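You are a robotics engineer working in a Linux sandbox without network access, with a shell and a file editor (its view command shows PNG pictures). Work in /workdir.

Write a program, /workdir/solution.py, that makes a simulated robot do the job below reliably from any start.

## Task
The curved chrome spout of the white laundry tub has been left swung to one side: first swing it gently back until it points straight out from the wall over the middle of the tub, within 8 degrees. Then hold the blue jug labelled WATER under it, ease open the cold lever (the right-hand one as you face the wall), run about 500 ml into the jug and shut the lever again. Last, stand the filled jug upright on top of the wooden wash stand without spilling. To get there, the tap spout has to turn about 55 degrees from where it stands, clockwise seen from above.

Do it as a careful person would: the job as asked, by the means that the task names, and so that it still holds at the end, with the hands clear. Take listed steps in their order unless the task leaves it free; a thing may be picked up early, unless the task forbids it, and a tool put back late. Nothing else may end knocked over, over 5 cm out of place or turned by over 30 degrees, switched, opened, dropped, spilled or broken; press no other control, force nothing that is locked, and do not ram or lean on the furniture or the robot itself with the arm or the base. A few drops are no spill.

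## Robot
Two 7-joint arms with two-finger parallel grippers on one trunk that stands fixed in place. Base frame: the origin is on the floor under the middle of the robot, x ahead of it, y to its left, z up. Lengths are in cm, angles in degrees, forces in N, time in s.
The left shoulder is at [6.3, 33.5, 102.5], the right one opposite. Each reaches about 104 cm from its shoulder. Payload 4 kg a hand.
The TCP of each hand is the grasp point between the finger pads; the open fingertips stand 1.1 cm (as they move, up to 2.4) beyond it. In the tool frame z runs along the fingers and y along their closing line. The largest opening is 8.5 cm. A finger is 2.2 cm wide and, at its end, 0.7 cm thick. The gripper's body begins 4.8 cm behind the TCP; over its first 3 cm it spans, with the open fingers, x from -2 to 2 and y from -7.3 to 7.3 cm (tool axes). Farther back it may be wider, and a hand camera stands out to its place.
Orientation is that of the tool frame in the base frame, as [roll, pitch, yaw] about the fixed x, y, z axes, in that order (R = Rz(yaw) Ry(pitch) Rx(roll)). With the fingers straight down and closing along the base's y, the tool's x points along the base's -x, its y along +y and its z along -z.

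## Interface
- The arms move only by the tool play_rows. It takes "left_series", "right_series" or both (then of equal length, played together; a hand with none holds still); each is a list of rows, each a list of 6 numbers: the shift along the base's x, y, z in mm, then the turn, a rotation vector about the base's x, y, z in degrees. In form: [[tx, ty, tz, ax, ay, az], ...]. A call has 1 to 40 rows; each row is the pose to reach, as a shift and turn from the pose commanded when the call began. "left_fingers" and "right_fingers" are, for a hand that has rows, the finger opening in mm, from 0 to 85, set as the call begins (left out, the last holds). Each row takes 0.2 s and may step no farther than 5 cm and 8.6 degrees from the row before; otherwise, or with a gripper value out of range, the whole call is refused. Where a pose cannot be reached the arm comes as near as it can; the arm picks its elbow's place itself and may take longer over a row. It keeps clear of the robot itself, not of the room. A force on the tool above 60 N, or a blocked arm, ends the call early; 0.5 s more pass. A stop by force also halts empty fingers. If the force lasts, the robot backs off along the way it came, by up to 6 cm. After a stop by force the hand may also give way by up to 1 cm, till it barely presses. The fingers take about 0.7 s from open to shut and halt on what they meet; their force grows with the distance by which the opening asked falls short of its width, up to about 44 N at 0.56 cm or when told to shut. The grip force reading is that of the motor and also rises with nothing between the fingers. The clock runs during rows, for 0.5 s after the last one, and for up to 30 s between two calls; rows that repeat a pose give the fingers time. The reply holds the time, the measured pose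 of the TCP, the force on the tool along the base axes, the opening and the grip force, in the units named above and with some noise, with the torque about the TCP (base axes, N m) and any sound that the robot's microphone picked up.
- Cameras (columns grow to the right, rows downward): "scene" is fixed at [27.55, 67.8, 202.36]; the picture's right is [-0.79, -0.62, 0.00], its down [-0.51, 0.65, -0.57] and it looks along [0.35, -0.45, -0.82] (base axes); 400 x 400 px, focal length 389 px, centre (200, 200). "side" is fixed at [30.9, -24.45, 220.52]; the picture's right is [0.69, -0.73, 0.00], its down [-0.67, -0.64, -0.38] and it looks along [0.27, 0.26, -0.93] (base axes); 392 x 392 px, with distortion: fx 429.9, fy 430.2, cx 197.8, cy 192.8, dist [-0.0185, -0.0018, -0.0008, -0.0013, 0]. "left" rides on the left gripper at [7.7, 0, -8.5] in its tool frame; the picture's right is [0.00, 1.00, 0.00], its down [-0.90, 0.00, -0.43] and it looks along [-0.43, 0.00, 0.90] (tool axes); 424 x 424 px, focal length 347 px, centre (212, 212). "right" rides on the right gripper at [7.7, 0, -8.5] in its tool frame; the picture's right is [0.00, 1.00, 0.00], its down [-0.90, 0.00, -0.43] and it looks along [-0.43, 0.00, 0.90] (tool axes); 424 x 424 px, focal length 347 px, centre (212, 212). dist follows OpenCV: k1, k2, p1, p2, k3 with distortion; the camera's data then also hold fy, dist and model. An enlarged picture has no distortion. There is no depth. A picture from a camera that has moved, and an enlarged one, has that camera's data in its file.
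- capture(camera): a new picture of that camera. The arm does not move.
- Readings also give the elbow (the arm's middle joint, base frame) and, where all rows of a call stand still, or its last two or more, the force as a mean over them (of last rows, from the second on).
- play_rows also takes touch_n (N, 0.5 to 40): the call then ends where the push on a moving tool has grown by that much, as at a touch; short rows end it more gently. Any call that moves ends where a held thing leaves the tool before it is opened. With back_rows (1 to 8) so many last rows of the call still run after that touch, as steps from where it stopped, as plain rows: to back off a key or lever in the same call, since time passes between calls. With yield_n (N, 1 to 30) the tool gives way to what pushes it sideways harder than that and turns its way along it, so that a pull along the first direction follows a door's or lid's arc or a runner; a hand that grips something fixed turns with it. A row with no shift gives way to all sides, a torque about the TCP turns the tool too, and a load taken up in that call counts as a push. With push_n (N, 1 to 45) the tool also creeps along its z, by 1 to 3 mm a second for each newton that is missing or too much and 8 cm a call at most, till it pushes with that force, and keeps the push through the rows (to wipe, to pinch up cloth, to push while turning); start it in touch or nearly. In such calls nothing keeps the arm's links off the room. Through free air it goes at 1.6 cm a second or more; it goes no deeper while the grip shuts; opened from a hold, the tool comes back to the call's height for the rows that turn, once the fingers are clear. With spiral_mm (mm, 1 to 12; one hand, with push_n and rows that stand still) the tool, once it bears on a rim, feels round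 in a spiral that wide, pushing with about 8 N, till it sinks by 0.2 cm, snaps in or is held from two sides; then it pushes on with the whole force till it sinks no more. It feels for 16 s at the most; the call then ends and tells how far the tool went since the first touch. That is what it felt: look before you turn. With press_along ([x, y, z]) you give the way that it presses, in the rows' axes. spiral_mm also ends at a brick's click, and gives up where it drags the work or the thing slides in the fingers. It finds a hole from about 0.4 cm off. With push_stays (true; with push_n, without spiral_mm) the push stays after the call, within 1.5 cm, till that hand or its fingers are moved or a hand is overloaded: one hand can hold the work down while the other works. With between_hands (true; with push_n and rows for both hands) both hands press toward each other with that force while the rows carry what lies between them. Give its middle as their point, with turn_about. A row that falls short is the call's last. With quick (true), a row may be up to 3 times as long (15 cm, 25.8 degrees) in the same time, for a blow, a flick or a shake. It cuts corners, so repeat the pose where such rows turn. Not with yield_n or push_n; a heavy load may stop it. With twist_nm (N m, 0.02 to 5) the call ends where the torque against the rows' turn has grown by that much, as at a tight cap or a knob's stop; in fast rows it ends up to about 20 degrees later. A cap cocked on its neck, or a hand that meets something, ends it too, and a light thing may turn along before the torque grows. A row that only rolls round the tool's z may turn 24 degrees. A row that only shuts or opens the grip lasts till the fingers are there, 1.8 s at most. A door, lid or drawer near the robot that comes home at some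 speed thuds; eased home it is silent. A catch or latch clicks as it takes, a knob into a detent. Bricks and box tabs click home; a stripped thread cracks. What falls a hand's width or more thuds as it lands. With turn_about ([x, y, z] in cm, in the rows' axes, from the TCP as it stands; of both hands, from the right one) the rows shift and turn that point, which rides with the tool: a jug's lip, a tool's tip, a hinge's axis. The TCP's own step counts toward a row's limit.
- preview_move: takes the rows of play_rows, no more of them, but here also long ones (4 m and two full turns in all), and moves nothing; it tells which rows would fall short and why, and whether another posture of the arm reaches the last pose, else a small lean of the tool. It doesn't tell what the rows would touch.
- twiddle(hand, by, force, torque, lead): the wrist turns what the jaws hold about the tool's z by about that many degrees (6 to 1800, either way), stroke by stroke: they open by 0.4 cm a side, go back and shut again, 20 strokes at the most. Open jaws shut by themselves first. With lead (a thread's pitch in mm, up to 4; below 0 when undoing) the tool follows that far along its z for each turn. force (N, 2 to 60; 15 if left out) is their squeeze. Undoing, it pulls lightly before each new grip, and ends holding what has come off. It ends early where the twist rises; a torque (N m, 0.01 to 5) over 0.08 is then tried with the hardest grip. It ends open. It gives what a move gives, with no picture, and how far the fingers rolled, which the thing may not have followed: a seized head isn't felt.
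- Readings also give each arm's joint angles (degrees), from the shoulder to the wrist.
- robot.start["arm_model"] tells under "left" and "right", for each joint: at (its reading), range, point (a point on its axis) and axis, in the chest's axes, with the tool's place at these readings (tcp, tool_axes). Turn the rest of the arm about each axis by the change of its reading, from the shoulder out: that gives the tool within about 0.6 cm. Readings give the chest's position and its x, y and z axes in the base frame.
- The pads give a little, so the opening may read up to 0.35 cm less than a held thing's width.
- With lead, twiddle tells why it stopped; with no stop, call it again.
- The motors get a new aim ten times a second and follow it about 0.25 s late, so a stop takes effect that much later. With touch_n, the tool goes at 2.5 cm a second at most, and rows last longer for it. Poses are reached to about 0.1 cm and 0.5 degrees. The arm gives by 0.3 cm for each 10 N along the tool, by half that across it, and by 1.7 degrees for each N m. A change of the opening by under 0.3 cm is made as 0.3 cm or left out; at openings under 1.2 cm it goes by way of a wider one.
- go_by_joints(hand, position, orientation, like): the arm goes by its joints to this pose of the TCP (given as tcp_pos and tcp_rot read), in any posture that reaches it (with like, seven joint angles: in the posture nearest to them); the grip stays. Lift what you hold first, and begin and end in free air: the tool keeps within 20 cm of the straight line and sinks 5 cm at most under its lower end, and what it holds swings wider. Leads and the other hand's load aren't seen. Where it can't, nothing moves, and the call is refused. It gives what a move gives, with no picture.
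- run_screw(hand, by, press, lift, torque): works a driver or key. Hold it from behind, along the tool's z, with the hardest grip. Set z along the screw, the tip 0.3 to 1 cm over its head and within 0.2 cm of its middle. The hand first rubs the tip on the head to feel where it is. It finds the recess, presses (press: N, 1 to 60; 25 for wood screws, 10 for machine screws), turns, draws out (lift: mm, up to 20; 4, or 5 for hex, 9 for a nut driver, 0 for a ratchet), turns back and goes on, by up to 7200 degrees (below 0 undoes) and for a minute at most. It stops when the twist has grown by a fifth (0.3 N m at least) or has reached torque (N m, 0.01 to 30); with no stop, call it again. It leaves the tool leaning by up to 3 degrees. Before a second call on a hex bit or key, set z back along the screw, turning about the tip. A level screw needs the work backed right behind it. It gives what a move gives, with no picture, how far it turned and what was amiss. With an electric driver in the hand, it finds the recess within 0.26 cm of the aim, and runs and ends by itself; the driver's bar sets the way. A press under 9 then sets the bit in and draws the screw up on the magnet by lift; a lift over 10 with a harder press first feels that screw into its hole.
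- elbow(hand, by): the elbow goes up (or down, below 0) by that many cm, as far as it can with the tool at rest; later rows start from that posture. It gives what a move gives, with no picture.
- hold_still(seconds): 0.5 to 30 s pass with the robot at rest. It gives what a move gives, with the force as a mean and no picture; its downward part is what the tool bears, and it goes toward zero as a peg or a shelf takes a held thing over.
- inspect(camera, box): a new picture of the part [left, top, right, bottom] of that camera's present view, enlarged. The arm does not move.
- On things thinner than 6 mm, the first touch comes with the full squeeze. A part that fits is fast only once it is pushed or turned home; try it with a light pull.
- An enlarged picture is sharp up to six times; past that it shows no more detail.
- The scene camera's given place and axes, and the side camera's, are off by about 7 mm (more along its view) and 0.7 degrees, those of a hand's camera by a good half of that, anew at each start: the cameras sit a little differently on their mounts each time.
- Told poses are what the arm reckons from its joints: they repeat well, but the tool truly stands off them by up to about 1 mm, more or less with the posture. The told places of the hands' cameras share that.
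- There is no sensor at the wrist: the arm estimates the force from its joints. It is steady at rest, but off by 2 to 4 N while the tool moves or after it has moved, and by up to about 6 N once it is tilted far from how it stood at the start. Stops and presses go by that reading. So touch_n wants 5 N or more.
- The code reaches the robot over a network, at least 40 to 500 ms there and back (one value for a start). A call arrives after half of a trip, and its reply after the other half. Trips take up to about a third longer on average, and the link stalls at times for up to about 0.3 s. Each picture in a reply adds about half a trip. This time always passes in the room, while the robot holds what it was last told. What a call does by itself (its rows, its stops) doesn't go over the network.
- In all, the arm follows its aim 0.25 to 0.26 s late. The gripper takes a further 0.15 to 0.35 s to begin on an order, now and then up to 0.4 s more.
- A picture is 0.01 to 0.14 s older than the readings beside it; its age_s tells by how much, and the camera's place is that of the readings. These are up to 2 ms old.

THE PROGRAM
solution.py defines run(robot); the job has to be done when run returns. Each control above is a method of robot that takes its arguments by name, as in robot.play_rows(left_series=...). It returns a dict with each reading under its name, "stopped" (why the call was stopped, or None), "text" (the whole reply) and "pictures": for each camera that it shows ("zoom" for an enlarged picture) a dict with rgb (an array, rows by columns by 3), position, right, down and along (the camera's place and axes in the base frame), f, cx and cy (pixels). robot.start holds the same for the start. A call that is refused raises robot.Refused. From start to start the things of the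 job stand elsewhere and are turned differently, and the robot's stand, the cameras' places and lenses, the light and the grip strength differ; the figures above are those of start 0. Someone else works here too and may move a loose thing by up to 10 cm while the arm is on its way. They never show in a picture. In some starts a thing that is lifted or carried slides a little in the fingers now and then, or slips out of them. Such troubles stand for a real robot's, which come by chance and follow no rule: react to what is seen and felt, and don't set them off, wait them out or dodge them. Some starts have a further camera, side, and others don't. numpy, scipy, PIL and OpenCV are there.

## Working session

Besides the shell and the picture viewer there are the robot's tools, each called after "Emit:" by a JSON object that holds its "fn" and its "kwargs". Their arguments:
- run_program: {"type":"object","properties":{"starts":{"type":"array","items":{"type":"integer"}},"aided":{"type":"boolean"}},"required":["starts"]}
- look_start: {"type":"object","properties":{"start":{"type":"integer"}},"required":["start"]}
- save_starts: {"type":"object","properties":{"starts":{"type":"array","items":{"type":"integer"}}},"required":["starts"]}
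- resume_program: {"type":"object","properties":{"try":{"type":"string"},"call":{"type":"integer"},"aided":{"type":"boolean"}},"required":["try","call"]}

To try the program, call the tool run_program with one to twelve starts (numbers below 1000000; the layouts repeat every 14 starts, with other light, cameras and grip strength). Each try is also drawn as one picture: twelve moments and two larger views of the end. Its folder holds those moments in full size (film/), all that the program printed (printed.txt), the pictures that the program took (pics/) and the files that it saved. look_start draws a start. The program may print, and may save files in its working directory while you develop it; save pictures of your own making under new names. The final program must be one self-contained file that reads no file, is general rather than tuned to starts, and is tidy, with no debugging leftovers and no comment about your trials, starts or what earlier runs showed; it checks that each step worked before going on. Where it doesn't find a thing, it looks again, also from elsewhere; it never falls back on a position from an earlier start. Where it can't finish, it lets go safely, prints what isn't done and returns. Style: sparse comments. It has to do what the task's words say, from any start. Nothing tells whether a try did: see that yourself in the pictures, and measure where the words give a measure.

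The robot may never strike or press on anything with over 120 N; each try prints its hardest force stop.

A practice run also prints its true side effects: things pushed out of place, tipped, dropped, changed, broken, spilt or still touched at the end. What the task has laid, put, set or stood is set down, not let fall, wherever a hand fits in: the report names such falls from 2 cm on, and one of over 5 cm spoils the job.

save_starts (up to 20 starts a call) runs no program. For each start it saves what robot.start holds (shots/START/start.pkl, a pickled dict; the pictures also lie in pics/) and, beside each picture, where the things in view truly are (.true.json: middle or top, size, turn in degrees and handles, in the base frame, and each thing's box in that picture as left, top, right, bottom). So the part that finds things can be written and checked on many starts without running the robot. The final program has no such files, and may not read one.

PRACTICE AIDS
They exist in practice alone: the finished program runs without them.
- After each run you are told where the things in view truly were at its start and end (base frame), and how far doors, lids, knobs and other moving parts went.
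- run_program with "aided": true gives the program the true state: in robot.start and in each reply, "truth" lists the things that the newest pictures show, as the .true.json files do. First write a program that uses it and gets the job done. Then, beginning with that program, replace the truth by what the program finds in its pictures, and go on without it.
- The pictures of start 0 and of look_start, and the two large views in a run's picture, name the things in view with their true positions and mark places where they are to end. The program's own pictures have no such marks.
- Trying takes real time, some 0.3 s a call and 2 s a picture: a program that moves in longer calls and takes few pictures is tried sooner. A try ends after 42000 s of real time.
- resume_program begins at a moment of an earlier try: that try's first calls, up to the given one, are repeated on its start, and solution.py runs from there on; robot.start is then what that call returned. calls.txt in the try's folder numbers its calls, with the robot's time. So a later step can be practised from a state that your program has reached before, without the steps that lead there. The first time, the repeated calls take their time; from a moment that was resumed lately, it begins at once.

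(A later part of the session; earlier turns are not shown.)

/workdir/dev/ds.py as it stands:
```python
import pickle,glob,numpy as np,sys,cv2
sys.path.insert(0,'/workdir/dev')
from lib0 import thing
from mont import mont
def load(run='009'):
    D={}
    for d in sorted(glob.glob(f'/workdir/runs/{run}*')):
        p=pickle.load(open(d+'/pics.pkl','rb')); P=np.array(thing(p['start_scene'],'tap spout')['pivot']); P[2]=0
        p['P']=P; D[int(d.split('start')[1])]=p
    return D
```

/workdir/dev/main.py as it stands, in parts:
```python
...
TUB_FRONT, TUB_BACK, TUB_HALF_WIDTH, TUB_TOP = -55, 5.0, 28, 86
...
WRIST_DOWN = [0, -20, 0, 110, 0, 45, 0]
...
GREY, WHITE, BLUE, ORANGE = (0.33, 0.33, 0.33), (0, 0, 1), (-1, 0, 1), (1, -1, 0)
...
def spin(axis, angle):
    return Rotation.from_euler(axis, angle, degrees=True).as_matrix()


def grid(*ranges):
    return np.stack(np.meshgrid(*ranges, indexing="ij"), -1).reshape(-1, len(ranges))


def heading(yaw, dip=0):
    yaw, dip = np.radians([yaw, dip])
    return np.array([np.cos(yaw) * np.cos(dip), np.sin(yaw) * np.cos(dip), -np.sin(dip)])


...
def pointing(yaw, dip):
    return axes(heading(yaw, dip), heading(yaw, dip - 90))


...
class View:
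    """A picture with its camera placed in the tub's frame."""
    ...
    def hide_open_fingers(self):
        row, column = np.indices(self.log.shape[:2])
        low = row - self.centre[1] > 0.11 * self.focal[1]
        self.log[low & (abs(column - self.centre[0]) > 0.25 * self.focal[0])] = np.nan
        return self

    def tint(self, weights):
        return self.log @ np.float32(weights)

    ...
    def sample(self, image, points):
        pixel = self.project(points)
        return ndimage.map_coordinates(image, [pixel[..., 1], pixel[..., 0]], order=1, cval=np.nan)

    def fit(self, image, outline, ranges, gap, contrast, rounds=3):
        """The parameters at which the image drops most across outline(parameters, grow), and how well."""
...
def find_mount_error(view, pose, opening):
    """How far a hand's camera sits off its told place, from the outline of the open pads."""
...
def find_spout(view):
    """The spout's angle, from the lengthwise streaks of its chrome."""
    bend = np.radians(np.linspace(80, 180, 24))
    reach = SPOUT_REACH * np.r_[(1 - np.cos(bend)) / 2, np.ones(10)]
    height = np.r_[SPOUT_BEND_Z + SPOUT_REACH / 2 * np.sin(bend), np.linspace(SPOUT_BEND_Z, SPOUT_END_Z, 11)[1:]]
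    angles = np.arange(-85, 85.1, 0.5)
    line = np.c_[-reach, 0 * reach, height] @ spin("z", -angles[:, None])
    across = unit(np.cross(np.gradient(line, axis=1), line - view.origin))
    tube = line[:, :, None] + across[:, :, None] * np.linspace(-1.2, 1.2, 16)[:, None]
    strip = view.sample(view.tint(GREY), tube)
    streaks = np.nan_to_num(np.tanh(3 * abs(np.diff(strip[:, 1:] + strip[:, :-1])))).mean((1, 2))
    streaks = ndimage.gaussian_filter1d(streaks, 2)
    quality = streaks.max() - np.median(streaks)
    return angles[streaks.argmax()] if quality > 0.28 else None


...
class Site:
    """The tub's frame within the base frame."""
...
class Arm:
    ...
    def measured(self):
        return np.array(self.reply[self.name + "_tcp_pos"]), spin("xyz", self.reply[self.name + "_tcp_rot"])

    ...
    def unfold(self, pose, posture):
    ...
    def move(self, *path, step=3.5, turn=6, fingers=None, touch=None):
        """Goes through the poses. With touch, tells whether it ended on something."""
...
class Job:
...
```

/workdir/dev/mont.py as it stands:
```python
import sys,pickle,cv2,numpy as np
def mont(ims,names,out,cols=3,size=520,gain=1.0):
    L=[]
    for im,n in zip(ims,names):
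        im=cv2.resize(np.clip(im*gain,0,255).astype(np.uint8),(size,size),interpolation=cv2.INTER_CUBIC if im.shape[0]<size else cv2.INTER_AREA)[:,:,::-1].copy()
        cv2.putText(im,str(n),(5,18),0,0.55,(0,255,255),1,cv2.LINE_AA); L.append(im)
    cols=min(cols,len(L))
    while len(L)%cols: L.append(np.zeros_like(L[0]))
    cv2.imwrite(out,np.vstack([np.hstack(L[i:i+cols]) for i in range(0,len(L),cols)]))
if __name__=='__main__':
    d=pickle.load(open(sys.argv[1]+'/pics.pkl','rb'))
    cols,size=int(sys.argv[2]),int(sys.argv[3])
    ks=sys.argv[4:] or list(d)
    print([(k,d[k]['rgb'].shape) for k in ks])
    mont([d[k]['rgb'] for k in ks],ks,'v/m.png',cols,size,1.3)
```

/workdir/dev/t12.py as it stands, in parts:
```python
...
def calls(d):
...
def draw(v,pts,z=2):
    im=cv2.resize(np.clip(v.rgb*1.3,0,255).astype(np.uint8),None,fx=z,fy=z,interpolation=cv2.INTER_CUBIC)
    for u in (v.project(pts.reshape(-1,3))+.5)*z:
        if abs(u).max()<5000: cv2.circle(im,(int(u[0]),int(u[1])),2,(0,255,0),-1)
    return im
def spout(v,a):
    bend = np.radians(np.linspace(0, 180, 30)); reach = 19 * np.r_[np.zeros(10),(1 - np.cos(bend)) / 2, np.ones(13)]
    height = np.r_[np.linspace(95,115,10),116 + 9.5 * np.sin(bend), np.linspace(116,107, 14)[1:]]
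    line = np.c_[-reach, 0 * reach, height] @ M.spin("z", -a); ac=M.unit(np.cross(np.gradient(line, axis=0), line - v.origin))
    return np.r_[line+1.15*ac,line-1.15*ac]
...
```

```bash
cd /workdir && grep -n -B22 -A14 'out of reach' runs/012_start151/log.txt | cut -c1-330; echo ------; cut -c1-220 runs/012_start153/log.txt | head -40
```

```text
64-   hold [0.7, -5.02, -1.24]
65->> fill_jug
66-   r 83.0 [82.5, -28.4, 99.1] F [2.3, -1.1, 2.0] o 3.53 0.1 J [-14, 57, 7, 77, 74, -70, -52]  
67-   r 86.9 [88.0, -22.7, 98.0] F [3.5, -2.0, 1.6] o 3.53 0.0 J [-8, 62, 7, 66, 71, -63, -56]  
68-   r 88.5 [88.0, -22.7, 98.0] F [4.1, -3.0, 0.7] o 1.22 43.3 J [-8, 62, 7, 66, 71, -63, -56]  
69->> draw_water
70-  hold 90.2 97 0.79
71-   r 93.4 [84.8, -22.6, 97.2] F [11.4, -3.3, 2.0] o 1.3 43.3 J [-8, 60, 8, 75, 67, -68, -26]  
72-  hold 95.2 111 0.79
73-  hold 96.9 151 0.79
74-  hold 98.7 188 0.79
75-  hold 100.4 222 0.79
76-  hold 102.2 265 0.79
77-  hold 104.0 298 0.79
78-  hold 105.7 340 0.79
79-  hold 107.5 377 0.79
80-  hold 109.3 420 0.79
81-  hold 111.0 456 0.79
82-  hold 112.8 494 0.79
83-   r 117.2 [88.1, -22.8, 98.0] F [-13.0, -2.6, 2.4] o 1.33 43.5 J [-8, 62, 6, 66, 71, -62, -58]  
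84-draw_water -> 505.83
85->> shut_tap
86:   r 119.6 [88.1, -22.8, 98.0] F [1.8, -1.9, 0.5] o 4.0 0.0 J [-8, 62, 6, 67, 71, -62, -56]  ["right hand out of reach, approached as far as the arm can: row 1 (row 1: the arm can't take that pose from this posture; short by 0.0 cm and 3.0 degrees)"]
87->> let_go
88->> shut_tap
89-   r 120.5 [88.1, -22.8, 98.0] F [1.9, -1.7, 0.6] o 4.0 0.2 J [-8, 62, 6, 67, 71, -62, -56]  
90-   r 122.6 [83.1, -28.4, 99.2] F [5.1, -1.0, 1.0] o 4.0 0.0 J [-14, 57, 7, 76, 73, -69, -52]  
91-  hold 125.9 532 0.79
92-  hold 129.2 530 0.79
93-  hold 132.4 529 0.79
94-  hold 135.7 530 0.79
95-   l 139.9 [59.9, -6.2, 107.4] F [1.4, -0.1, -6.5] o 0.79 44.1 J [16, 32, -28, 68, 9, 53, 11]  
96-  pic 12 left left
97-fit -> ([-24.78, 12.0, 109.02], 0.5)
98-find_rim -> [-24.78, 12.0, 109.02]
99-check_hold -> 1.0
100-   hold [0.73, -4.9, -1.48]
------
   l 8.2 [45.0, 38.0, 124.0] F [-0.3, 2.9, -0.9] o 8.51 0.1 J [-3, -22, 4, 108, -1, 44, 3]  
   r 14.5 [45.0, -17.0, 130.0] F [0.1, -1.4, -0.2] o 8.51 0.0 J [13, -11, -18, 86, 17, 65, -29]  
   r 15.5 [45.0, -17.0, 130.0] F [0.1, -1.4, -0.3] o 8.51 0.1 J [13, -11, -18, 86, 17, 65, -29]  
  pic 0 right right
fit -> ([-0.14, 0.3, 0.15], 0.66)
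find_mount_error -> ([-0.14, 0.3, 0.15], 0.66)
  pic 1 right right
fit -> ([91.88, -14.91, 0.31], 0.25)
find_tub -> [91.88, -14.91, 0.31]
   r 23.7 [46.0, -28.0, 124.0] F [-1.8, -2.5, -2.3] o 8.51 0.1 J [-22, -19, 3, 116, 120, -54, -102]  
>> swing_spout
   r 26.1 [69.7, -40.2, 118.9] F [-2.5, -3.6, -2.9] o 8.51 0.1 J [-27, 28, 9, 86, 95, -73, -70]  
  pic 2 right right
find_spout -> None
   r 27.9 [66.2, -37.1, 118.8] F [-1.5, -3.7, -2.7] o 8.51 0.0 J [-26, 22, 9, 97, 92, -69, -65]  
  pic 3 right right
find_spout -> 13.5
   r 30.6 [61.0, -27.8, 118.8] F [-1.5, -3.6, -2.6] o 8.51 0.1 J [-17, 8, 4, 115, 83, -54, -59]  
  pic 4 right right
find_spout -> None
   r 32.3 [60.1, -22.9, 118.8] F [-2.7, -3.5, -1.4] o 8.51 0.1 J [-11, 4, 0, 120, 75, -43, -56]  
  pic 5 right right
find_spout -> 8.0
   r 34.2 [66.2, -22.0, 113.0] F [-1.6, -4.0, -2.3] o 7.03 0.1 J [-9, 18, -1, 116, 64, -45, -43]  
   r 38.3 [72.7, -17.9, 110.9] F [-1.5, -3.9, -4.0] o 7.03 0.1 J [-4, 26, -2, 106, 58, -40, -40]  
   r 39.9 [72.7, -17.9, 110.9] F [-1.5, -3.9, -3.9] o 2.69 0.0 J [-4, 26, -2, 106, 58, -40, -40]  
   r 46.7 [72.4, -14.9, 111.0] F [-1.3, -2.9, -1.9] o 2.69 0.0 J [1, 26, -2, 107, 50, -36, -35]  
   r 48.4 [72.4, -15.0, 111.0] F [-1.3, -3.0, -1.8] o 7.0 0.1 J [1, 26, -2, 107, 50, -36, -35]  
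   r 50.2 [65.9, -19.0, 115.0] F [-1.4, -3.8, -2.7] o 7.0 0.1 J [-6, 14, -3, 115, 60, -38, -43]  
   r 51.8 [60.1, -22.9, 118.8] F [-1.6, -4.3, -3.0] o 8.51 0.1 J [-12, 4, -1, 120, 75, -43, -56]  
  pic 6 right right
find_spout -> 8.0
   r 53.8 [66.2, -22.1, 112.9] F [-2.1, -3.2, -3.2] o 7.0 0.0 J [-9, 18, 0, 116, 65, -46, -43]  
   r 57.8 [72.7, -17.9, 111.0] F [-1.9, -4.5, -1.6] o 7.0 0.3 J [-3, 26, -1, 106, 58, -40, -40]  
   r 60.0 [72.7, -17.9, 110.9] F [-2.1, -4.3, -1.6] o 2.72 0.0 J [-3, 26, -1, 106, 58, -40, -40]  
   r 66.8 [72.5, -14.6, 110.9] F [-1.6, -3.8, -2.6] o 2.72 0.1 J [3, 26, -1, 108, 49, -36, -34]  
   r 68.4 [72.5, -14.6, 110.9] F [-1.7, -3.7, -2.5] o 7.03 0.1 J [3, 26, -1, 107, 49, -36, -34]  
   r 70.3 [65.9, -18.6, 115.0] F [-1.7, -2.9, -2.8] o 7.03 0.0 J [-4, 14, -2, 116, 59, -38, -42]  
   r 71.8 [60.2, -22.9, 118.8] F [-0.7, -3.4, -2.7] o 8.51 0.2 J [-11, 4, 0, 120, 74, -43, -56]  
  pic 7 right right
```

```bash
cd /workdir && cat > dev/t15.py <<'E'
from t12 import *
ims=[];names=[]
def tub(x,y,yaw):
    P=np.array([(a,b,86) for a in np.arange(-55,5.1,2) for b in (-28,28)]+[(a,b,86) for b in range(-28,28,2) for a in (5,-55)])
    return P@M.spin('z',yaw).T+[x,y,0]
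for s,t in ((153,(78.2,-15,0)),(143,(83.2,-10,0)),(142,(93.2,-15,0))):
    C,S=calls(f'runs/012_start{s}')
    for n,x,v in C:
        if n=='find_tub':
            ims.append(draw(v,tub(*x))); names.append(f'{s} fit')
            if s==153: ims.append(draw(v,tub(*t))); names.append('true')
    if s==153:
        ims+=[draw(v,spout(v,x if x is not None else 55)) for n,x,v in C if n=='find_spout'][0:4:3]; names+=['sp0','sp3']
mont(ims,names,'v/m.png',3,600)
E
python dev/t15.py
```

```text
(no output)
```

View /workdir/v/m.png

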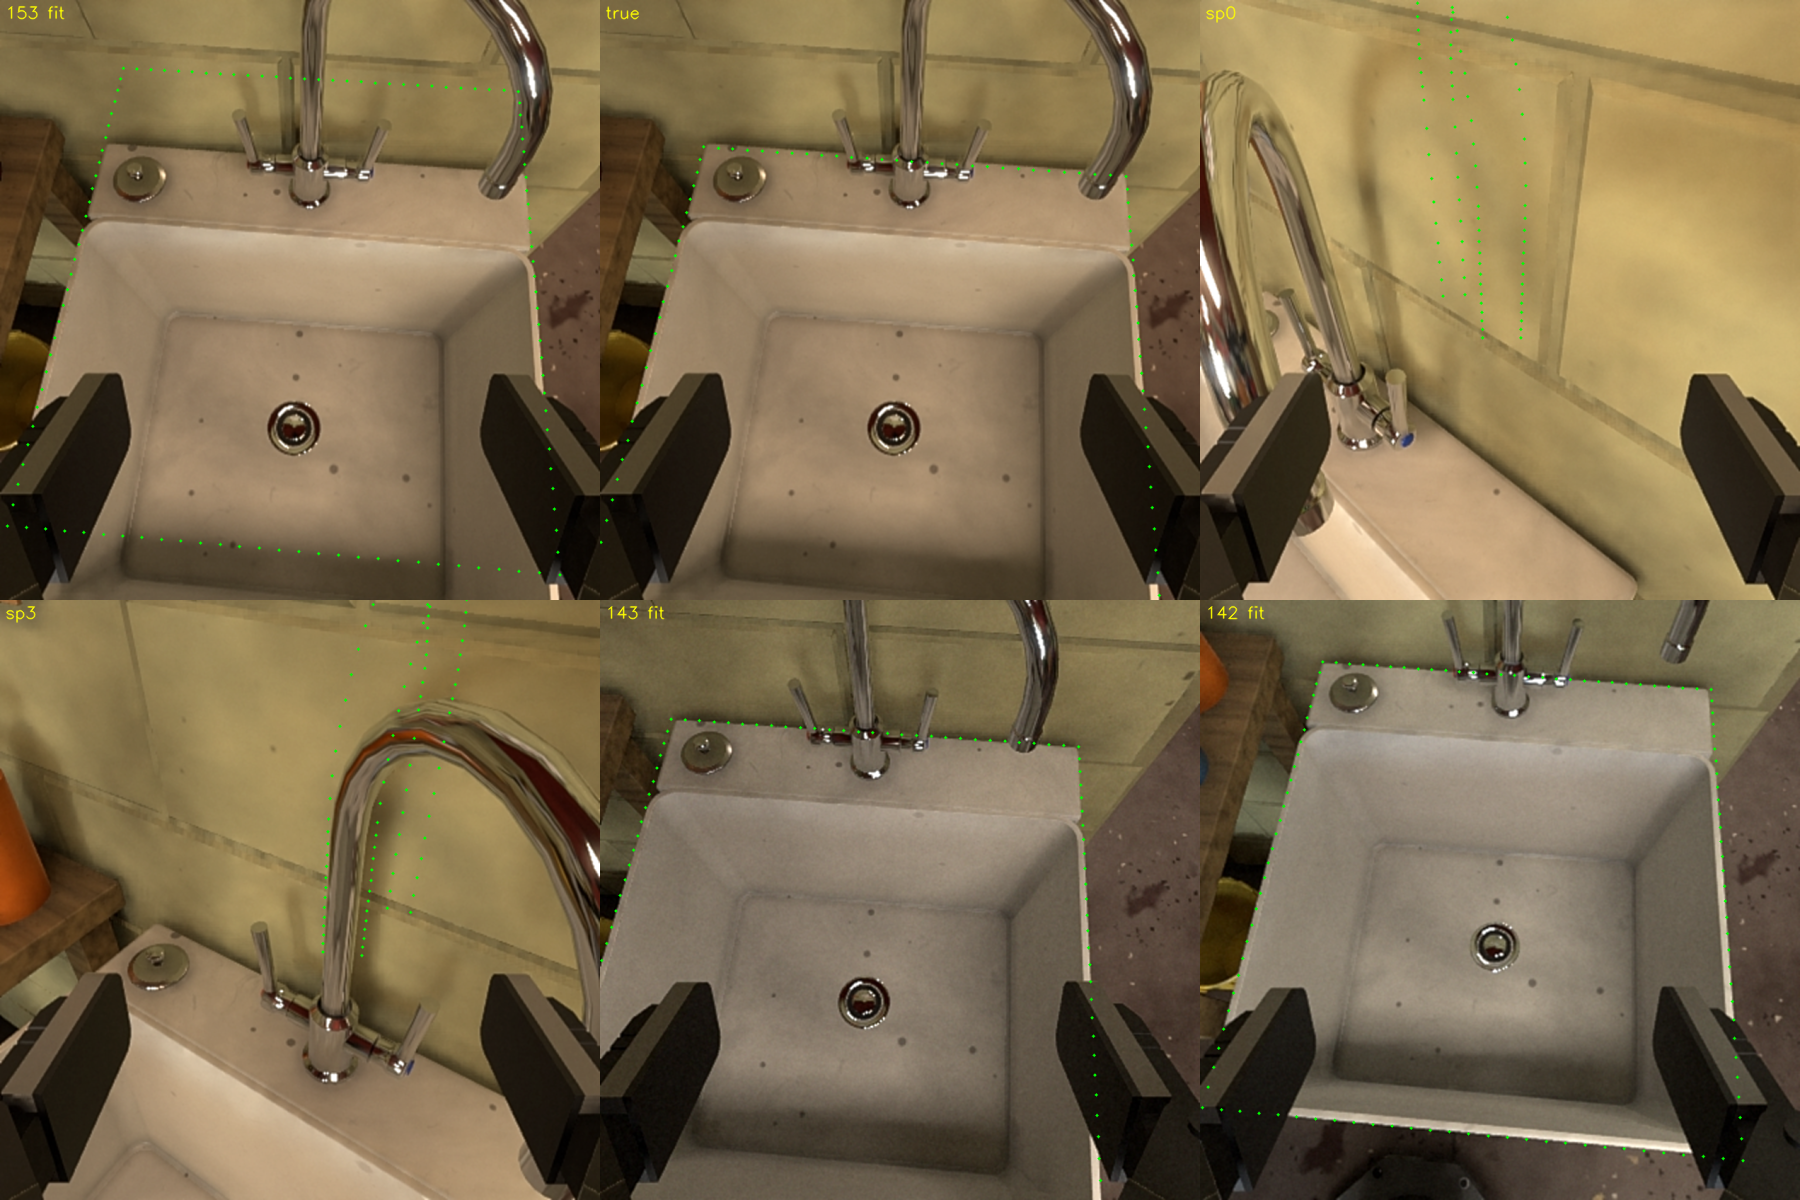

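```bash
cd /workdir && cat > dev/collect_tub.py <<'E'


def run(robot):
    import pickle
    job = Job(robot); out = []
    job.left.unfold((np.array([45, 38, 124]), pointing(5, 40)), WRIST_DOWN)
    lookouts = [(np.array([45, y, 130]), pointing(yaw, 45)) for y, yaw in ((-17, 5), (-30, 18), (-32, -5), (-10, 20))]
    job.right.unfold(lookouts[0], WRIST_DOWN)
    for pose in lookouts:
        job.right.move(pose, fingers=85)
        r = robot.capture(camera='right')
        out.append(dict(pic=r['pictures']['right'], pose=job.right.measured(), opening=job.right.opening, truth=r.get('truth'), J=job.right.reply['right_joint angles']))
    pickle.dump(out, open('tub.pkl', 'wb'))
E
cat dev/main.py dev/collect_tub.py > solution.py; cat dev/ds.py | head -30
```

```text
import pickle,glob,numpy as np,sys,cv2
sys.path.insert(0,'/workdir/dev')
from lib0 import thing
from mont import mont
def load(run='009'):
    D={}
    for d in sorted(glob.glob(f'/workdir/runs/{run}*')):
        p=pickle.load(open(d+'/pics.pkl','rb')); P=np.array(thing(p['start_scene'],'tap spout')['pivot']); P[2]=0
        p['P']=P; D[int(d.split('start')[1])]=p
    return D
```

Emit:
{"fn": "run_program", "kwargs": {"starts": [153,34,35,36,37,38,39,40,41,42,43,44], "aided": true}}

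```text
start 153: the program ran to its end; ended at 23 s after 10 calls; force stops 0; side effects: none; picture: runs/013_start153/film.png
truly, at the start (base frame, cm): tap spout middle [73.7, -21.4, 113.0], turned to 55.0 degrees (shut 0.0, open 60.0); water jug middle [76.7, 44.7, 97.0], turned -30.0 degrees; wash stand top [56.0, 38.0, 90.0], turned -90.0 degrees; wash sponge middle [39.0, 27.0, 91.8]; hand cleaner pump middle [71.1, 27.0, 110.6], slid to -0.0 (shut 0.0, open 2.2); muddy hub cover middle [39.0, 47.3, 91.6], turned -90.0 degrees
truly, at the end (base frame, cm): tap spout middle [73.7, -21.4, 113.0], turned to 55.0 degrees (shut 0.0, open 60.0); water jug middle [76.7, 44.7, 97.0], turned -30.0 degrees; wash stand top [56.0, 38.0, 90.0], turned -90.0 degrees; hand cleaner pump middle [71.1, 27.0, 110.6], slid to -0.0 (shut 0.0, open 2.2); wash sponge middle [39.0, 27.0, 91.8]; muddy hub cover middle [39.0, 47.3, 91.6], turned -90.0 degrees; hardware tin middle [76.7, 50.6, 135.0], turned -91.0 degrees; safety goggles middle [78.4, 27.8, 142.7], turned 90.0 degrees; hand cleaner bottle middle [74.0, 27.0, 98.5], turned -90.0 degrees; hardware tin middle [77.2, 62.3, 135.0], turned -93.0 degrees
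truly, parts that move: tap spout turns from 0 (shut) to 60 (open) degrees: 55 at the start, 55 to 55 on the way, 55 at the end; hand cleaner pump slides from 0 (shut) to 22 (open) mm: -0 at the start, -0 to -0 on the way, -0 at the end

start 34: the program ran to its end; ended at 23 s after 10 calls; force stops 0; side effects: none; picture: runs/013_start34/film.png
truly, at the start (base frame, cm): tap spout middle [88.7, -21.4, 113.0], turned to 55.0 degrees (shut 0.0, open 60.0); water jug middle [67.5, 47.1, 97.0], turned 179.0 degrees; wash stand top [71.0, 38.0, 90.0], turned -90.0 degrees; wash sponge middle [54.0, 27.0, 91.8]
truly, at the end (base frame, cm): tap spout middle [88.7, -21.4, 113.0], turned to 55.0 degrees (shut 0.0, open 60.0); water jug middle [67.5, 47.1, 97.0], turned 179.0 degrees; wash stand top [71.0, 38.0, 90.0], turned -90.0 degrees; muddy hub cover middle [54.0, 44.6, 91.6], turned -90.0 degrees; wash sponge middle [54.0, 27.0, 91.8]; hand cleaner pump middle [86.1, 27.0, 110.6], slid to -0.0 (shut 0.0, open 2.2)
truly, parts that move: tap spout turns from 0 (shut) to 60 (open) degrees: 55 at the start, 55 to 55 on the way, 55 at the end; hand cleaner pump slides from 0 (shut) to 22 (open) mm: -0 at the start, -0 to -0 on the way, -0 at the end

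start 35: the program ran to its end; ended at 23 s after 10 calls; force stops 0; side effects: none; picture: runs/013_start35/film.png
truly, at the start (base frame, cm): tap spout middle [78.7, -21.4, 113.0], turned to 55.0 degrees (shut 0.0, open 60.0); water jug middle [75.1, 55.3, 97.0], turned -65.0 degrees; wash stand top [61.0, 38.0, 90.0], turned -90.0 degrees; wash sponge middle [44.0, 27.0, 91.8]
truly, at the end (base frame, cm): tap spout middle [78.7, -21.4, 113.0], turned to 55.0 degrees (shut 0.0, open 60.0); water jug middle [75.1, 55.3, 97.0], turned -65.0 degrees; wash stand top [61.0, 38.0, 90.0], turned -90.0 degrees; wash sponge middle [44.0, 27.0, 91.8]; hand cleaner pump middle [76.1, 27.0, 110.6], slid to -0.0 (shut 0.0, open 2.2); muddy hub cover middle [44.0, 52.1, 91.6], turned -90.0 degrees; hardware tin middle [81.7, 50.6, 135.0], turned -91.0 degrees; safety goggles middle [83.4, 27.9, 142.7], turned 90.0 degrees; hand cleaner bottle middle [79.0, 27.0, 98.5], turned -90.0 degrees
truly, parts that move: tap spout turns from 0 (shut) to 60 (open) degrees: 55 at the start, 55 to 55 on the way, 55 at the end; hand cleaner pump slides from 0 (shut) to 22 (open) mm: -0 at the start, -0 to -0 on the way, -0 at the end

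start 36: the program ran to its end; ended at 22 s after 10 calls; force stops 0; side effects: none; picture: runs/013_start36/film.png
truly, at the start (base frame, cm): tap spout middle [83.7, -21.4, 113.0], turned to 55.0 degrees (shut 0.0, open 60.0); water jug middle [66.7, 47.1, 97.0], turned -162.0 degrees; wash stand top [66.0, 38.0, 90.0], turned -90.0 degrees; wash sponge middle [49.0, 27.0, 91.8]
truly, at the end (base frame, cm): tap spout middle [83.7, -21.4, 113.0], turned to 55.0 degrees (shut 0.0, open 60.0); water jug middle [66.7, 47.1, 97.0], turned -162.0 degrees; wash stand top [66.0, 38.0, 90.0], turned -90.0 degrees; wash sponge middle [49.0, 27.0, 91.8]; muddy hub cover middle [49.0, 52.5, 91.6], turned -90.0 degrees; hand cleaner pump middle [81.1, 27.0, 110.6], slid to -0.0 (shut 0.0, open 2.2); hardware tin middle [86.7, 50.6, 135.0], turned -91.0 degrees
truly, parts that move: tap spout turns from 0 (shut) to 60 (open) degrees: 55 at the start, 55 to 55 on the way, 55 at the end; hand cleaner pump slides from 0 (shut) to 22 (open) mm: -0 at the start, -0 to -0 on the way, -0 at the end

start 37: the program ran to its end; ended at 21 s after 10 calls; force stops 0; side effects: none; picture: runs/013_start37/film.png
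truly, at the start (base frame, cm): tap spout middle [78.7, -21.4, 113.0], turned to 55.0 degrees (shut 0.0, open 60.0); water jug middle [67.3, 42.2, 97.0], turned 75.0 degrees; wash stand top [61.0, 38.0, 90.0], turned -90.0 degrees; wash sponge middle [44.0, 27.0, 91.8]; muddy hub cover middle [44.0, 45.1, 91.6], turned -90.0 degrees; hand cleaner pump middle [76.1, 27.0, 110.6], slid to -0.0 (shut 0.0, open 2.2)
truly, at the end (base frame, cm): tap spout middle [78.7, -21.4, 113.0], turned to 55.0 degrees (shut 0.0, open 60.0); water jug middle [67.3, 42.2, 97.0], turned 75.0 degrees; wash stand top [61.0, 38.0, 90.0], turned -90.0 degrees; muddy hub cover middle [44.0, 45.1, 91.6], turned -90.0 degrees; wash sponge middle [44.0, 27.0, 91.8]; hand cleaner pump middle [76.1, 27.0, 110.6], slid to -0.0 (shut 0.0, open 2.2); hardware tin middle [81.7, 50.6, 135.0], turned -91.0 degrees; safety goggles middle [83.4, 27.8, 142.7], turned 90.0 degrees; hand cleaner bottle middle [79.0, 27.0, 98.5], turned -90.0 degrees
truly, parts that move: tap spout turns from 0 (shut) to 60 (open) degrees: 55 at the start, 55 to 55 on the way, 55 at the end; hand cleaner pump slides from 0 (shut) to 22 (open) mm: -0 at the start, -0 to -0 on the way, -0 at the end

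start 38: the program ran to its end; ended at 22 s after 10 calls; force stops 0; side effects: none; picture: runs/013_start38/film.png
truly, at the start (base frame, cm): tap spout middle [78.7, -16.4, 113.0], turned to 55.0 degrees (shut 0.0, open 60.0); water jug middle [42.2, 46.7, 97.0], turned -97.0 degrees; wash stand top [61.0, 43.0, 90.0], turned -90.0 degrees; wash sponge middle [44.0, 32.0, 91.8]
truly, at the end (base frame, cm): tap spout middle [78.7, -16.4, 113.0], turned to 55.0 degrees (shut 0.0, open 60.0); water jug middle [42.2, 46.7, 97.0], turned -97.0 degrees; wash stand top [61.0, 43.0, 90.0], turned -90.0 degrees; wash sponge middle [44.0, 32.0, 91.8]; hand cleaner pump middle [76.1, 32.0, 110.6], slid to -0.0 (shut 0.0, open 2.2); muddy hub cover middle [44.0, 59.8, 91.6], turned -90.0 degrees; safety goggles middle [83.4, 32.8, 142.7], turned 90.0 degrees; hardware tin middle [81.7, 55.6, 135.0], turned -91.0 degrees; hand cleaner bottle middle [79.0, 32.0, 98.5], turned -90.0 degrees
truly, parts that move: tap spout turns from 0 (shut) to 60 (open) degrees: 55 at the start, 55 to 55 on the way, 55 at the end; hand cleaner pump slides from 0 (shut) to 22 (open) mm: -0 at the start, -0 to -0 on the way, -0 at the end

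start 39: the program ran to its end; ended at 26 s after 10 calls; force stops 0; side effects: none; picture: runs/013_start39/film.png
truly, at the start (base frame, cm): tap spout middle [83.7, -21.4, 113.0], turned to 55.0 degrees (shut 0.0, open 60.0); water jug middle [68.5, 28.7, 97.0], turned 151.0 degrees; wash stand top [66.0, 38.0, 90.0], turned -90.0 degrees; wash sponge middle [49.0, 27.0, 91.8]
truly, at the end (base frame, cm): tap spout middle [83.7, -21.4, 113.0], turned to 55.0 degrees (shut 0.0, open 60.0); water jug middle [68.5, 28.7, 97.0], turned 151.0 degrees; wash stand top [66.0, 38.0, 90.0], turned -90.0 degrees; wash sponge middle [49.0, 27.0, 91.8]; muddy hub cover middle [49.0, 54.0, 91.6], turned -90.0 degrees; hand cleaner pump middle [81.1, 27.0, 110.6], slid to -0.0 (shut 0.0, open 2.2); hardware tin middle [86.7, 50.6, 135.0], turned -91.0 degrees
truly, parts that move: tap spout turns from 0 (shut) to 60 (open) degrees: 55 at the start, 55 to 55 on the way, 55 at the end; hand cleaner pump slides from 0 (shut) to 22 (open) mm: -0 at the start, -0 to -0 on the way, -0 at the end

start 40: the program ran to its end; ended at 25 s after 10 calls; force stops 0; side effects: none; picture: runs/013_start40/film.png
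truly, at the start (base frame, cm): tap spout middle [83.7, -21.4, 113.0], turned to 55.0 degrees (shut 0.0, open 60.0); water jug middle [77.6, 42.6, 97.0], turned -145.0 degrees; wash stand top [66.0, 38.0, 90.0], turned -90.0 degrees; wash sponge middle [49.0, 27.0, 91.8]
truly, at the end (base frame, cm): tap spout middle [83.7, -21.4, 113.0], turned to 55.0 degrees (shut 0.0, open 60.0); water jug middle [77.6, 42.6, 97.0], turned -145.0 degrees; wash stand top [66.0, 38.0, 90.0], turned -90.0 degrees; wash sponge middle [49.0, 27.0, 91.8]; muddy hub cover middle [49.0, 48.8, 91.6], turned -90.0 degrees; hand cleaner pump middle [81.1, 27.0, 110.6], slid to -0.0 (shut 0.0, open 2.2); hardware tin middle [86.7, 50.6, 135.0], turned -91.0 degrees
truly, parts that move: tap spout turns from 0 (shut) to 60 (open) degrees: 55 at the start, 55 to 55 on the way, 55 at the end; hand cleaner pump slides from 0 (shut) to 22 (open) mm: -0 at the start, -0 to -0 on the way, -0 at the end

start 41: the program ran to its end; ended at 22 s after 10 calls; force stops 0; side effects: none; picture: runs/013_start41/film.png
truly, at the start (base frame, cm): tap spout middle [73.7, -21.4, 113.0], turned to 55.0 degrees (shut 0.0, open 60.0); water jug middle [76.7, 44.7, 97.0], turned -30.0 degrees; wash stand top [56.0, 38.0, 90.0], turned -90.0 degrees; wash sponge middle [39.0, 27.0, 91.8]; hand cleaner pump middle [71.1, 27.0, 110.6], slid to -0.0 (shut 0.0, open 2.2); muddy hub cover middle [39.0, 47.3, 91.6], turned -90.0 degrees
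truly, at the end (base frame, cm): tap spout middle [73.7, -21.4, 113.0], turned to 55.0 degrees (shut 0.0, open 60.0); water jug middle [76.7, 44.7, 97.0], turned -30.0 degrees; wash stand top [56.0, 38.0, 90.0], turned -90.0 degrees; hand cleaner pump middle [71.1, 27.0, 110.6], slid to -0.0 (shut 0.0, open 2.2); wash sponge middle [39.0, 27.0, 91.8]; muddy hub cover middle [39.0, 47.3, 91.6], turned -90.0 degrees; hardware tin middle [76.7, 50.6, 135.0], turned -91.0 degrees; safety goggles middle [78.4, 27.8, 142.7], turned 90.0 degrees; hand cleaner bottle middle [74.0, 27.0, 98.5], turned -90.0 degrees; hardware tin middle [77.2, 62.3, 135.0], turned -93.0 degrees
truly, parts that move: tap spout turns from 0 (shut) to 60 (open) degrees: 55 at the start, 55 to 55 on the way, 55 at the end; hand cleaner pump slides from 0 (shut) to 22 (open) mm: -0 at the start, -0 to -0 on the way, -0 at the end

start 42: the program ran to its end; ended at 25 s after 10 calls; force stops 0; side effects: none; picture: runs/013_start42/film.png
truly, at the start (base frame, cm): tap spout middle [83.7, -16.4, 113.0], turned to 55.0 degrees (shut 0.0, open 60.0); water jug middle [47.5, 45.8, 97.0], turned 43.0 degrees; wash stand top [66.0, 43.0, 90.0], turned -90.0 degrees; wash sponge middle [49.0, 32.0, 91.8]
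truly, at the end (base frame, cm): tap spout middle [83.7, -16.4, 113.0], turned to 55.0 degrees (shut 0.0, open 60.0); water jug middle [47.5, 45.8, 97.0], turned 43.0 degrees; wash stand top [66.0, 43.0, 90.0], turned -90.0 degrees; wash sponge middle [49.0, 32.0, 91.8]; hand cleaner pump middle [81.1, 32.0, 110.6], slid to -0.0 (shut 0.0, open 2.2); muddy hub cover middle [49.0, 62.9, 91.6], turned -90.0 degrees
truly, parts that move: tap spout turns from 0 (shut) to 60 (open) degrees: 55 at the start, 55 to 55 on the way, 55 at the end; hand cleaner pump slides from 0 (shut) to 22 (open) mm: -0 at the start, -0 to -0 on the way, -0 at the end

start 43: the program ran to its end; ended at 20 s after 10 calls; force stops 0; side effects: none; picture: runs/013_start43/film.png
truly, at the start (base frame, cm): tap spout middle [78.7, -21.4, 113.0], turned to 55.0 degrees (shut 0.0, open 60.0); water jug middle [82.1, 45.0, 97.0], turned -64.0 degrees; wash stand top [61.0, 38.0, 90.0], turned -90.0 degrees; wash sponge middle [44.0, 27.0, 91.8]; hand cleaner pump middle [76.1, 27.0, 110.6], slid to -0.0 (shut 0.0, open 2.2)
truly, at the end (base frame, cm): tap spout middle [78.7, -21.4, 113.0], turned to 55.0 degrees (shut 0.0, open 60.0); water jug middle [82.1, 45.0, 97.0], turned -64.0 degrees; wash stand top [61.0, 38.0, 90.0], turned -90.0 degrees; wash sponge middle [44.0, 27.0, 91.8]; hand cleaner pump middle [76.1, 27.0, 110.6], slid to -0.0 (shut 0.0, open 2.2); muddy hub cover middle [44.0, 59.5, 91.6], turned -90.0 degrees; hardware tin middle [81.7, 50.6, 135.0], turned -91.0 degrees; safety goggles middle [83.4, 27.8, 142.7], turned 90.0 degrees; hand cleaner bottle middle [79.0, 27.0, 98.5], turned -90.0 degrees
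truly, parts that move: tap spout turns from 0 (shut) to 60 (open) degrees: 55 at the start, 55 to 55 on the way, 55 at the end; hand cleaner pump slides from 0 (shut) to 22 (open) mm: -0 at the start, -0 to -0 on the way, -0 at the end

start 44: the program ran to its end; ended at 25 s after 10 calls; force stops 0; side effects: none; picture: runs/013_start44/film.png
truly, at the start (base frame, cm): tap spout middle [88.7, -21.4, 113.0], turned to 55.0 degrees (shut 0.0, open 60.0); water jug middle [75.8, 25.9, 97.0], turned -109.0 degrees; wash stand top [71.0, 38.0, 90.0], turned -90.0 degrees; wash sponge middle [54.0, 27.0, 91.8]
truly, at the end (base frame, cm): tap spout middle [88.7, -21.4, 113.0], turned to 55.0 degrees (shut 0.0, open 60.0); water jug middle [75.8, 25.9, 97.0], turned -109.0 degrees; wash stand top [71.0, 38.0, 90.0], turned -90.0 degrees; wash sponge middle [54.0, 27.0, 91.8]; muddy hub cover middle [54.0, 50.3, 91.6], turned -90.0 degrees; hand cleaner pump middle [86.1, 27.0, 110.6], slid to -0.0 (shut 0.0, open 2.2)
truly, parts that move: tap spout turns from 0 (shut) to 60 (open) degrees: 55 at the start, 55 to 55 on the way, 55 at the end; hand cleaner pump slides from 0 (shut) to 22 (open) mm: -0 at the start, -0 to -0 on the way, -0 at the end
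```

```bash
cd /workdir && cat > dev/t16.py <<'E'
from t12 import *
from main import *
D=[]
for d in sorted(glob.glob('runs/013_start*')):
    L=pickle.load(open(d+'/tub.pkl','rb')); S=Site(); P=None
    for o in L:
        for t in (o['truth'] if isinstance(o['truth'],list) else []):
            if t['name']=='tap spout' : P=np.array(t['pivot'][:2])
    err,q=find_mount_error(View(L[0]['pic'],S),L[0]['pose'],L[0]['opening'])
    for i,o in enumerate(L):
        v=View(o['pic'],S,err).hide_open_fingers(); v.rgb=o['pic']['rgb']; D.append((d[-3:]+f'/{i}',v,P))
for d in sorted(glob.glob('runs/012_start*')):
    C,S=calls(d); n,x,v=[c for c in C if c[0]=='find_tub'][0]
    v=View(v.pic,Site(),np.array(C[0][1][0])).hide_open_fingers(); v.rgb=C[1][2].rgb
    if '153' not in d: D.append((d[-3:]+'/0',v,np.array([round((x[0]-3.2)/5)*5+3.2,round(x[1]/5)*5])))
def mk(front,nd,rd=4.2):
    ring=np.array([heading(a) for a in np.linspace(0,360,nd,endpoint=False)]).reshape(-1,3)
    def outline(tried, grow):
        rim = [(x, side * (TUB_HALF_WIDTH + grow), TUB_TOP) for x in np.linspace(-30, TUB_BACK - 2, 16) for side in (-1, 1)]
        rim += [(TUB_BACK + grow, y, TUB_TOP) for y in np.linspace(-1, 1, 24) * (TUB_HALF_WIDTH - 2)]
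        rim = np.r_[rim, [-27,0,54]+(rd+grow)*ring]
        return rim @ spin("z", -tried[:, 2:]) + (tried * [1, 1, 0])[:, None]
    return outline
if __name__=='__main__':
  for name,ol,step,gap in (('nofront',mk(0,0),3.,3),('drain',mk(0,16),3.,3),('drain2',mk(0,16),2.,2.2)):
    ranges = [np.arange(60, 115, step), np.arange(-45, 25, step), np.arange(-20, 21, 5.0)]
    E=[]
    for n,v,P in D:
        im=v.tint(WHITE); pl,q=v.fit(im,ol,ranges,gap,0.5,rounds=5)
        T=grid(*ranges); sc=np.nan_to_num(np.tanh((v.sample(im,ol(T,-gap))-v.sample(im,ol(T,gap)))/.5)).mean(-1)
        far=np.linalg.norm(T[:,:2]-P,axis=1)>6
        E.append(np.r_[pl[:2]-P,pl[2],q,sc[~far].max()-sc[far].max(),int(n[-1])])
    E=np.array(E); print(name)
    for i in range(4):
        e=E[E[:,5]==i][:,:5]; print(i,len(e),'min',e.min(0).round(2),'max',e.max(0).round(2),'mean',e.mean(0).round(2))
E
python dev/t16.py
```

```text
nofront
0 23 min [-0.51 -0.38 -0.62  0.42  0.07] max [0.99 0.38 0.78 0.72 0.3 ] mean [ 0.   -0.    0.05  0.63  0.16]
1 12 min [-0.36 -0.47 -0.47  0.35  0.03] max [0.55 0.28 0.31 0.68 0.21] mean [-0.04 -0.15 -0.01  0.55  0.15]
2 12 min [-0.89 -0.19 -0.31  0.25  0.04] max [0.55 0.56 1.25 0.44 0.18] mean [-0.17  0.04  0.31  0.35  0.1 ]
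3 12 min [-0.45 -0.38 -0.78  0.44  0.04] max [0.36 0.47 0.31 0.57 0.19] mean [ 0.   -0.09  0.04  0.52  0.1 ]
drain
0 23 min [-11.76  -0.47  -1.88   0.26  -0.15] max [ 0.02  5.72 17.19  0.37  0.08] mean [-7.08  0.24  0.94  0.31 -0.02]
1 12 min [-11.76  -0.5   -0.31   0.22  -0.05] max [ 0.3   1.69 13.75  0.36  0.06] mean [-6.14  0.03  1.43  0.27  0.02]
2 12 min [-11.7   -7.03  -0.31   0.18  -0.06] max [-0.04  0.84  4.22  0.27  0.04] mean [-5.47 -0.56  0.69  0.23 -0.03]
3 12 min [-11.67  -0.28  -0.47   0.27  -0.14] max [-6.51  0.62  1.88  0.36  0.01] mean [-1.094e+01  1.000e-02  2.300e-01  3.100e-01 -9.000e-02]
drain2
0 23 min [-11.76  -0.44  -1.09   0.27  -0.07] max [0.11 0.38 0.62 0.42 0.04] mean [-7.67 -0.01  0.05  0.31 -0.02]
1 12 min [-11.7   -8.31  -0.31   0.18  -0.04] max [0.3  0.25 0.47 0.43 0.04] mean [-5.75 -0.79  0.12  0.28 -0.  ]
2 12 min [-11.45 -11.31  -0.16   0.17  -0.09] max [-0.01  0.25  4.69  0.27  0.07] mean [-6.22 -2.11  0.85  0.22 -0.03]
3 12 min [-11.7   -0.31  -1.56   0.26  -0.12] max [-0.08  0.44  0.47  0.34  0.  ] mean [-10.02  -0.04   0.     0.3   -0.08]
```

```bash
cd /workdir && sed -i 's/(rd+grow)\*ring/(rd-grow)*ring/' dev/t16.py && python dev/t16.py | tail -10
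```

```text
drain
0 23 min [-0.61 -0.47 -0.78  0.55  0.14] max [0.89 0.38 0.31 0.78 0.36] mean [ 0.01 -0.01 -0.07  0.71  0.24]
1 12 min [-0.33 -0.41 -0.78  0.5   0.15] max [0.55 0.28 0.16 0.75 0.25] mean [-0.03 -0.12 -0.23  0.64  0.19]
2 12 min [-0.51 -0.19 -0.31  0.34  0.08] max [0.55 0.56 0.78 0.49 0.18] mean [-0.12  0.02  0.08  0.42  0.12]
3 12 min [-0.42 -0.47 -0.62  0.56  0.1 ] max [0.46 0.47 0.62 0.66 0.2 ] mean [ 0.02 -0.08  0.13  0.62  0.16]
drain2
0 23 min [-0.51 -0.5  -0.62  0.52  0.2 ] max [0.92 0.44 0.62 0.7  0.34] mean [ 0.04 -0.02 -0.01  0.62  0.29]
1 12 min [-0.39 -0.5  -0.62  0.44  0.16] max [0.61 0.25 0.31 0.66 0.33] mean [-0.02 -0.12 -0.14  0.57  0.25]
2 12 min [-0.45 -0.25 -0.31  0.33  0.12] max [0.61 0.5  0.78 0.41 0.22] mean [-0.09  0.    0.14  0.36  0.17]
3 12 min [-0.45 -0.44 -0.62  0.48  0.13] max [0.49 0.5  0.31 0.55 0.23] mean [ 0.   -0.12 -0.03  0.52  0.17]
```

```bash
cd /workdir && for s in 148 152 147 142; do grep -A4 '>> fill_jug' runs/012_start$s/log.txt | sed -n 4p | cut -c1-150;  grep -A2 '>> draw_water' runs/012_start$s/log.txt | sed -n 3p | cut -c1-150; grep -B1 -A3 '^draw_water' runs/012_start$s/log.txt | grep ' r ' | cut -c1-150; echo; done; grep -l 'out of reach' runs/*/log.txt
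cat > dev/t17.py <<'E'
from t12 import *
import inspect
src=inspect.getsource(M.find_spout).replace('return angles[streaks.argmax()] if quality > 0.28 else None','return angles[streaks.argmax()], round(float(quality),2)')
ns=dict(vars(M)); exec(src,ns)
for d in sorted(glob.glob('runs/012_start*')):
    C,S=calls(d); print(d[-3:],[tuple(map(float,ns['find_spout'](v.hide_open_fingers()))) for n,x,v in C if n=='find_spout'])
E
python dev/t17.py
```

```text
   r 89.8 [87.9, -22.7, 98.1] F [1.9, 2.6, -1.0] o 1.28 19.9 J [-9, 63, 5, 66, 72, -63, -56]  
   r 94.8 [84.6, -22.5, 97.2] F [9.1, 4.8, 1.7] o 1.28 19.5 J [-8, 60, 8, 74, 68, -67, -26]  
   r 117.7 [88.3, -22.3, 98.2] F [-7.7, 5.6, 3.3] o 1.36 19.5 J [-8, 63, 6, 64, 73, -63, -60]  
   r 119.4 [88.3, -22.3, 98.2] F [-1.7, 3.8, 0.8] o 4.0 0.0 J [-8, 63, 6, 64, 73, -63, -60]  
   r 122.1 [83.1, -28.2, 99.0] F [-0.7, 3.1, 0.4] o 4.0 0.1 J [-14, 58, 6, 75, 75, -70, -56]  

   r 125.7 [88.0, -22.7, 98.0] F [0.6, -1.0, -1.6] o 1.28 43.8 J [-9, 63, 6, 65, 72, -63, -56]  
   r 130.6 [84.7, -22.6, 97.2] F [6.7, 0.3, -0.7] o 1.28 43.6 J [-8, 61, 7, 74, 69, -67, -26]  
   r 154.0 [88.0, -22.6, 98.0] F [-17.8, -0.4, -1.4] o 1.33 43.6 J [-9, 63, 5, 65, 73, -63, -59]  
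   r 155.9 [88.0, -22.7, 98.0] F [-0.7, 0.4, -0.7] o 4.0 0.0 J [-9, 63, 5, 65, 73, -63, -58]  
   r 158.0 [83.1, -28.4, 99.1] F [0.0, 0.7, -1.3] o 4.0 0.0 J [-15, 58, 5, 74, 76, -69, -56]  

   r 106.9 [83.2, -22.4, 98.0] F [-3.5, -1.9, -0.7] o 1.25 36.8 J [-7, 58, 10, 78, 68, -68, -49]  
   r 111.9 [79.9, -22.3, 97.2] F [2.1, 0.0, -1.5] o 1.29 36.9 J [-6, 56, 12, 86, 65, -73, -21]  
   r 135.6 [83.2, -22.4, 98.0] F [-25.3, -1.1, -2.1] o 1.36 36.7 J [-8, 58, 8, 78, 69, -68, -52]  
   r 137.9 [83.2, -22.4, 98.0] F [-5.8, 1.2, -1.8] o 4.02 0.1 J [-8, 58, 8, 78, 68, -68, -50]  
   r 139.9 [78.4, -28.2, 99.2] F [-4.8, 0.9, -1.4] o 4.02 0.1 J [-14, 54, 9, 86, 73, -74, -50]  

   r 86.2 [93.0, -22.3, 98.0] F [3.0, -2.7, -0.3] o 1.28 34.9 J [-9, 69, 4, 49, 78, -59, -67]  
   r 90.9 [89.7, -22.2, 97.2] F [8.4, -2.1, -0.1] o 1.28 34.9 J [-9, 66, 3, 60, 74, -61, -34]  
   r 113.0 [93.0, -22.3, 98.0] F [-17.9, -2.2, 1.4] o 1.36 35.1 J [-9, 70, 3, 49, 79, -59, -69]  
   r 115.2 [93.0, -22.3, 98.0] F [0.8, -1.6, 0.5] o 3.99 0.0 J [-9, 69, 3, 49, 78, -59, -67]  
   r 117.0 [88.2, -28.1, 99.2] F [1.5, -1.6, -0.1] o 4.03 0.1 J [-15, 64, 3, 61, 79, -65, -64]  

runs/009_start20/log.txt
runs/009_start27/log.txt
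runs/009_start32/log.txt
runs/010_start104/log.txt
runs/012_start151/log.txt
140 [(54.0, 0.48), (-0.5, 0.46)]
141 [(55.0, 0.49), (-1.5, 0.48)]
142 [(53.0, 0.47), (-0.5, 0.46)]
143 [(54.5, 0.49), (-0.5, 0.47)]
144 [(53.5, 0.52), (-1.0, 0.5)]
145 [(55.5, 0.48), (-0.5, 0.49)]
147 [(51.5, 0.48), (-0.5, 0.45)]
148 [(54.0, 0.46), (-0.5, 0.44)]
149 [(51.5, 0.45), (-0.5, 0.46)]
151 [(54.5, 0.47), (-0.5, 0.47)]
152 [(54.5, 0.49), (-0.5, 0.48)]
153 [(22.5, 0.16), (13.0, 0.32), (10.0, 0.27), (8.0, 0.28), (8.0, 0.29), (8.0, 0.29), (8.0, 0.3)]
```

```bash
cd /workdir && cat > solution.py <<'E'
def run(robot):
    def go(rows):
        r = robot.play_rows(left_series=rows)
        print(r['left_tcp_pos'], r['left_tcp_rot'], r['stopped'], [l[:200] for l in r['text'].split('\n') if 'reach' in l or 'command' in l])
    print(robot.start['left_tcp_pos'])
    go([[0, 0, 20 * i, 0, 0, 0] for i in range(1, 13)])
    go([[0, 0, 0, 0, 0, 0]])
    go([[0, 0, -20 * i, 0, 0, 0] for i in range(1, 7)])
E
```

```text
(no output)
```

Emit:
{"fn": "run_program", "kwargs": {"starts": [0], "aided": true}}

```text
start 0: the program ran to its end; ended at 4 s after 3 calls; force stops 0; side effects: none; picture: runs/014_start0/film.png
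truly, at the start (base frame, cm): tap spout middle [83.7, -16.4, 113.0], turned to 55.0 degrees (shut 0.0, open 60.0); water jug middle [47.5, 45.8, 97.0], turned 43.0 degrees; wash stand top [66.0, 43.0, 90.0], turned -90.0 degrees; wash sponge middle [49.0, 32.0, 91.8]
truly, at the end (base frame, cm): tap spout middle [83.7, -16.4, 113.0], turned to 55.0 degrees (shut 0.0, open 60.0); water jug middle [47.5, 45.8, 97.0], turned 43.0 degrees; wash stand top [66.0, 43.0, 90.0], turned -90.0 degrees; wash sponge middle [49.0, 32.0, 91.8]
truly, parts that move: tap spout turns from 0 (shut) to 60 (open) degrees: 55 at the start, 55 to 55 on the way, 55 at the end
[31.46, 20.54, 120.29]
[31.46, 20.57, 128.19] [180.0, 0.0, 179.9] None ['left hand out of reach, approached as far as the arm can: row 5 (row 5: joint 6 at its end (1 is at the shoulder); short by 2.1 cm and 0.0 degrees)']
[31.48, 20.56, 128.16] [180.0, 0.0, 179.9] None []
[31.45, 20.61, 116.1] [180.0, 0.0, 179.9] None []
```

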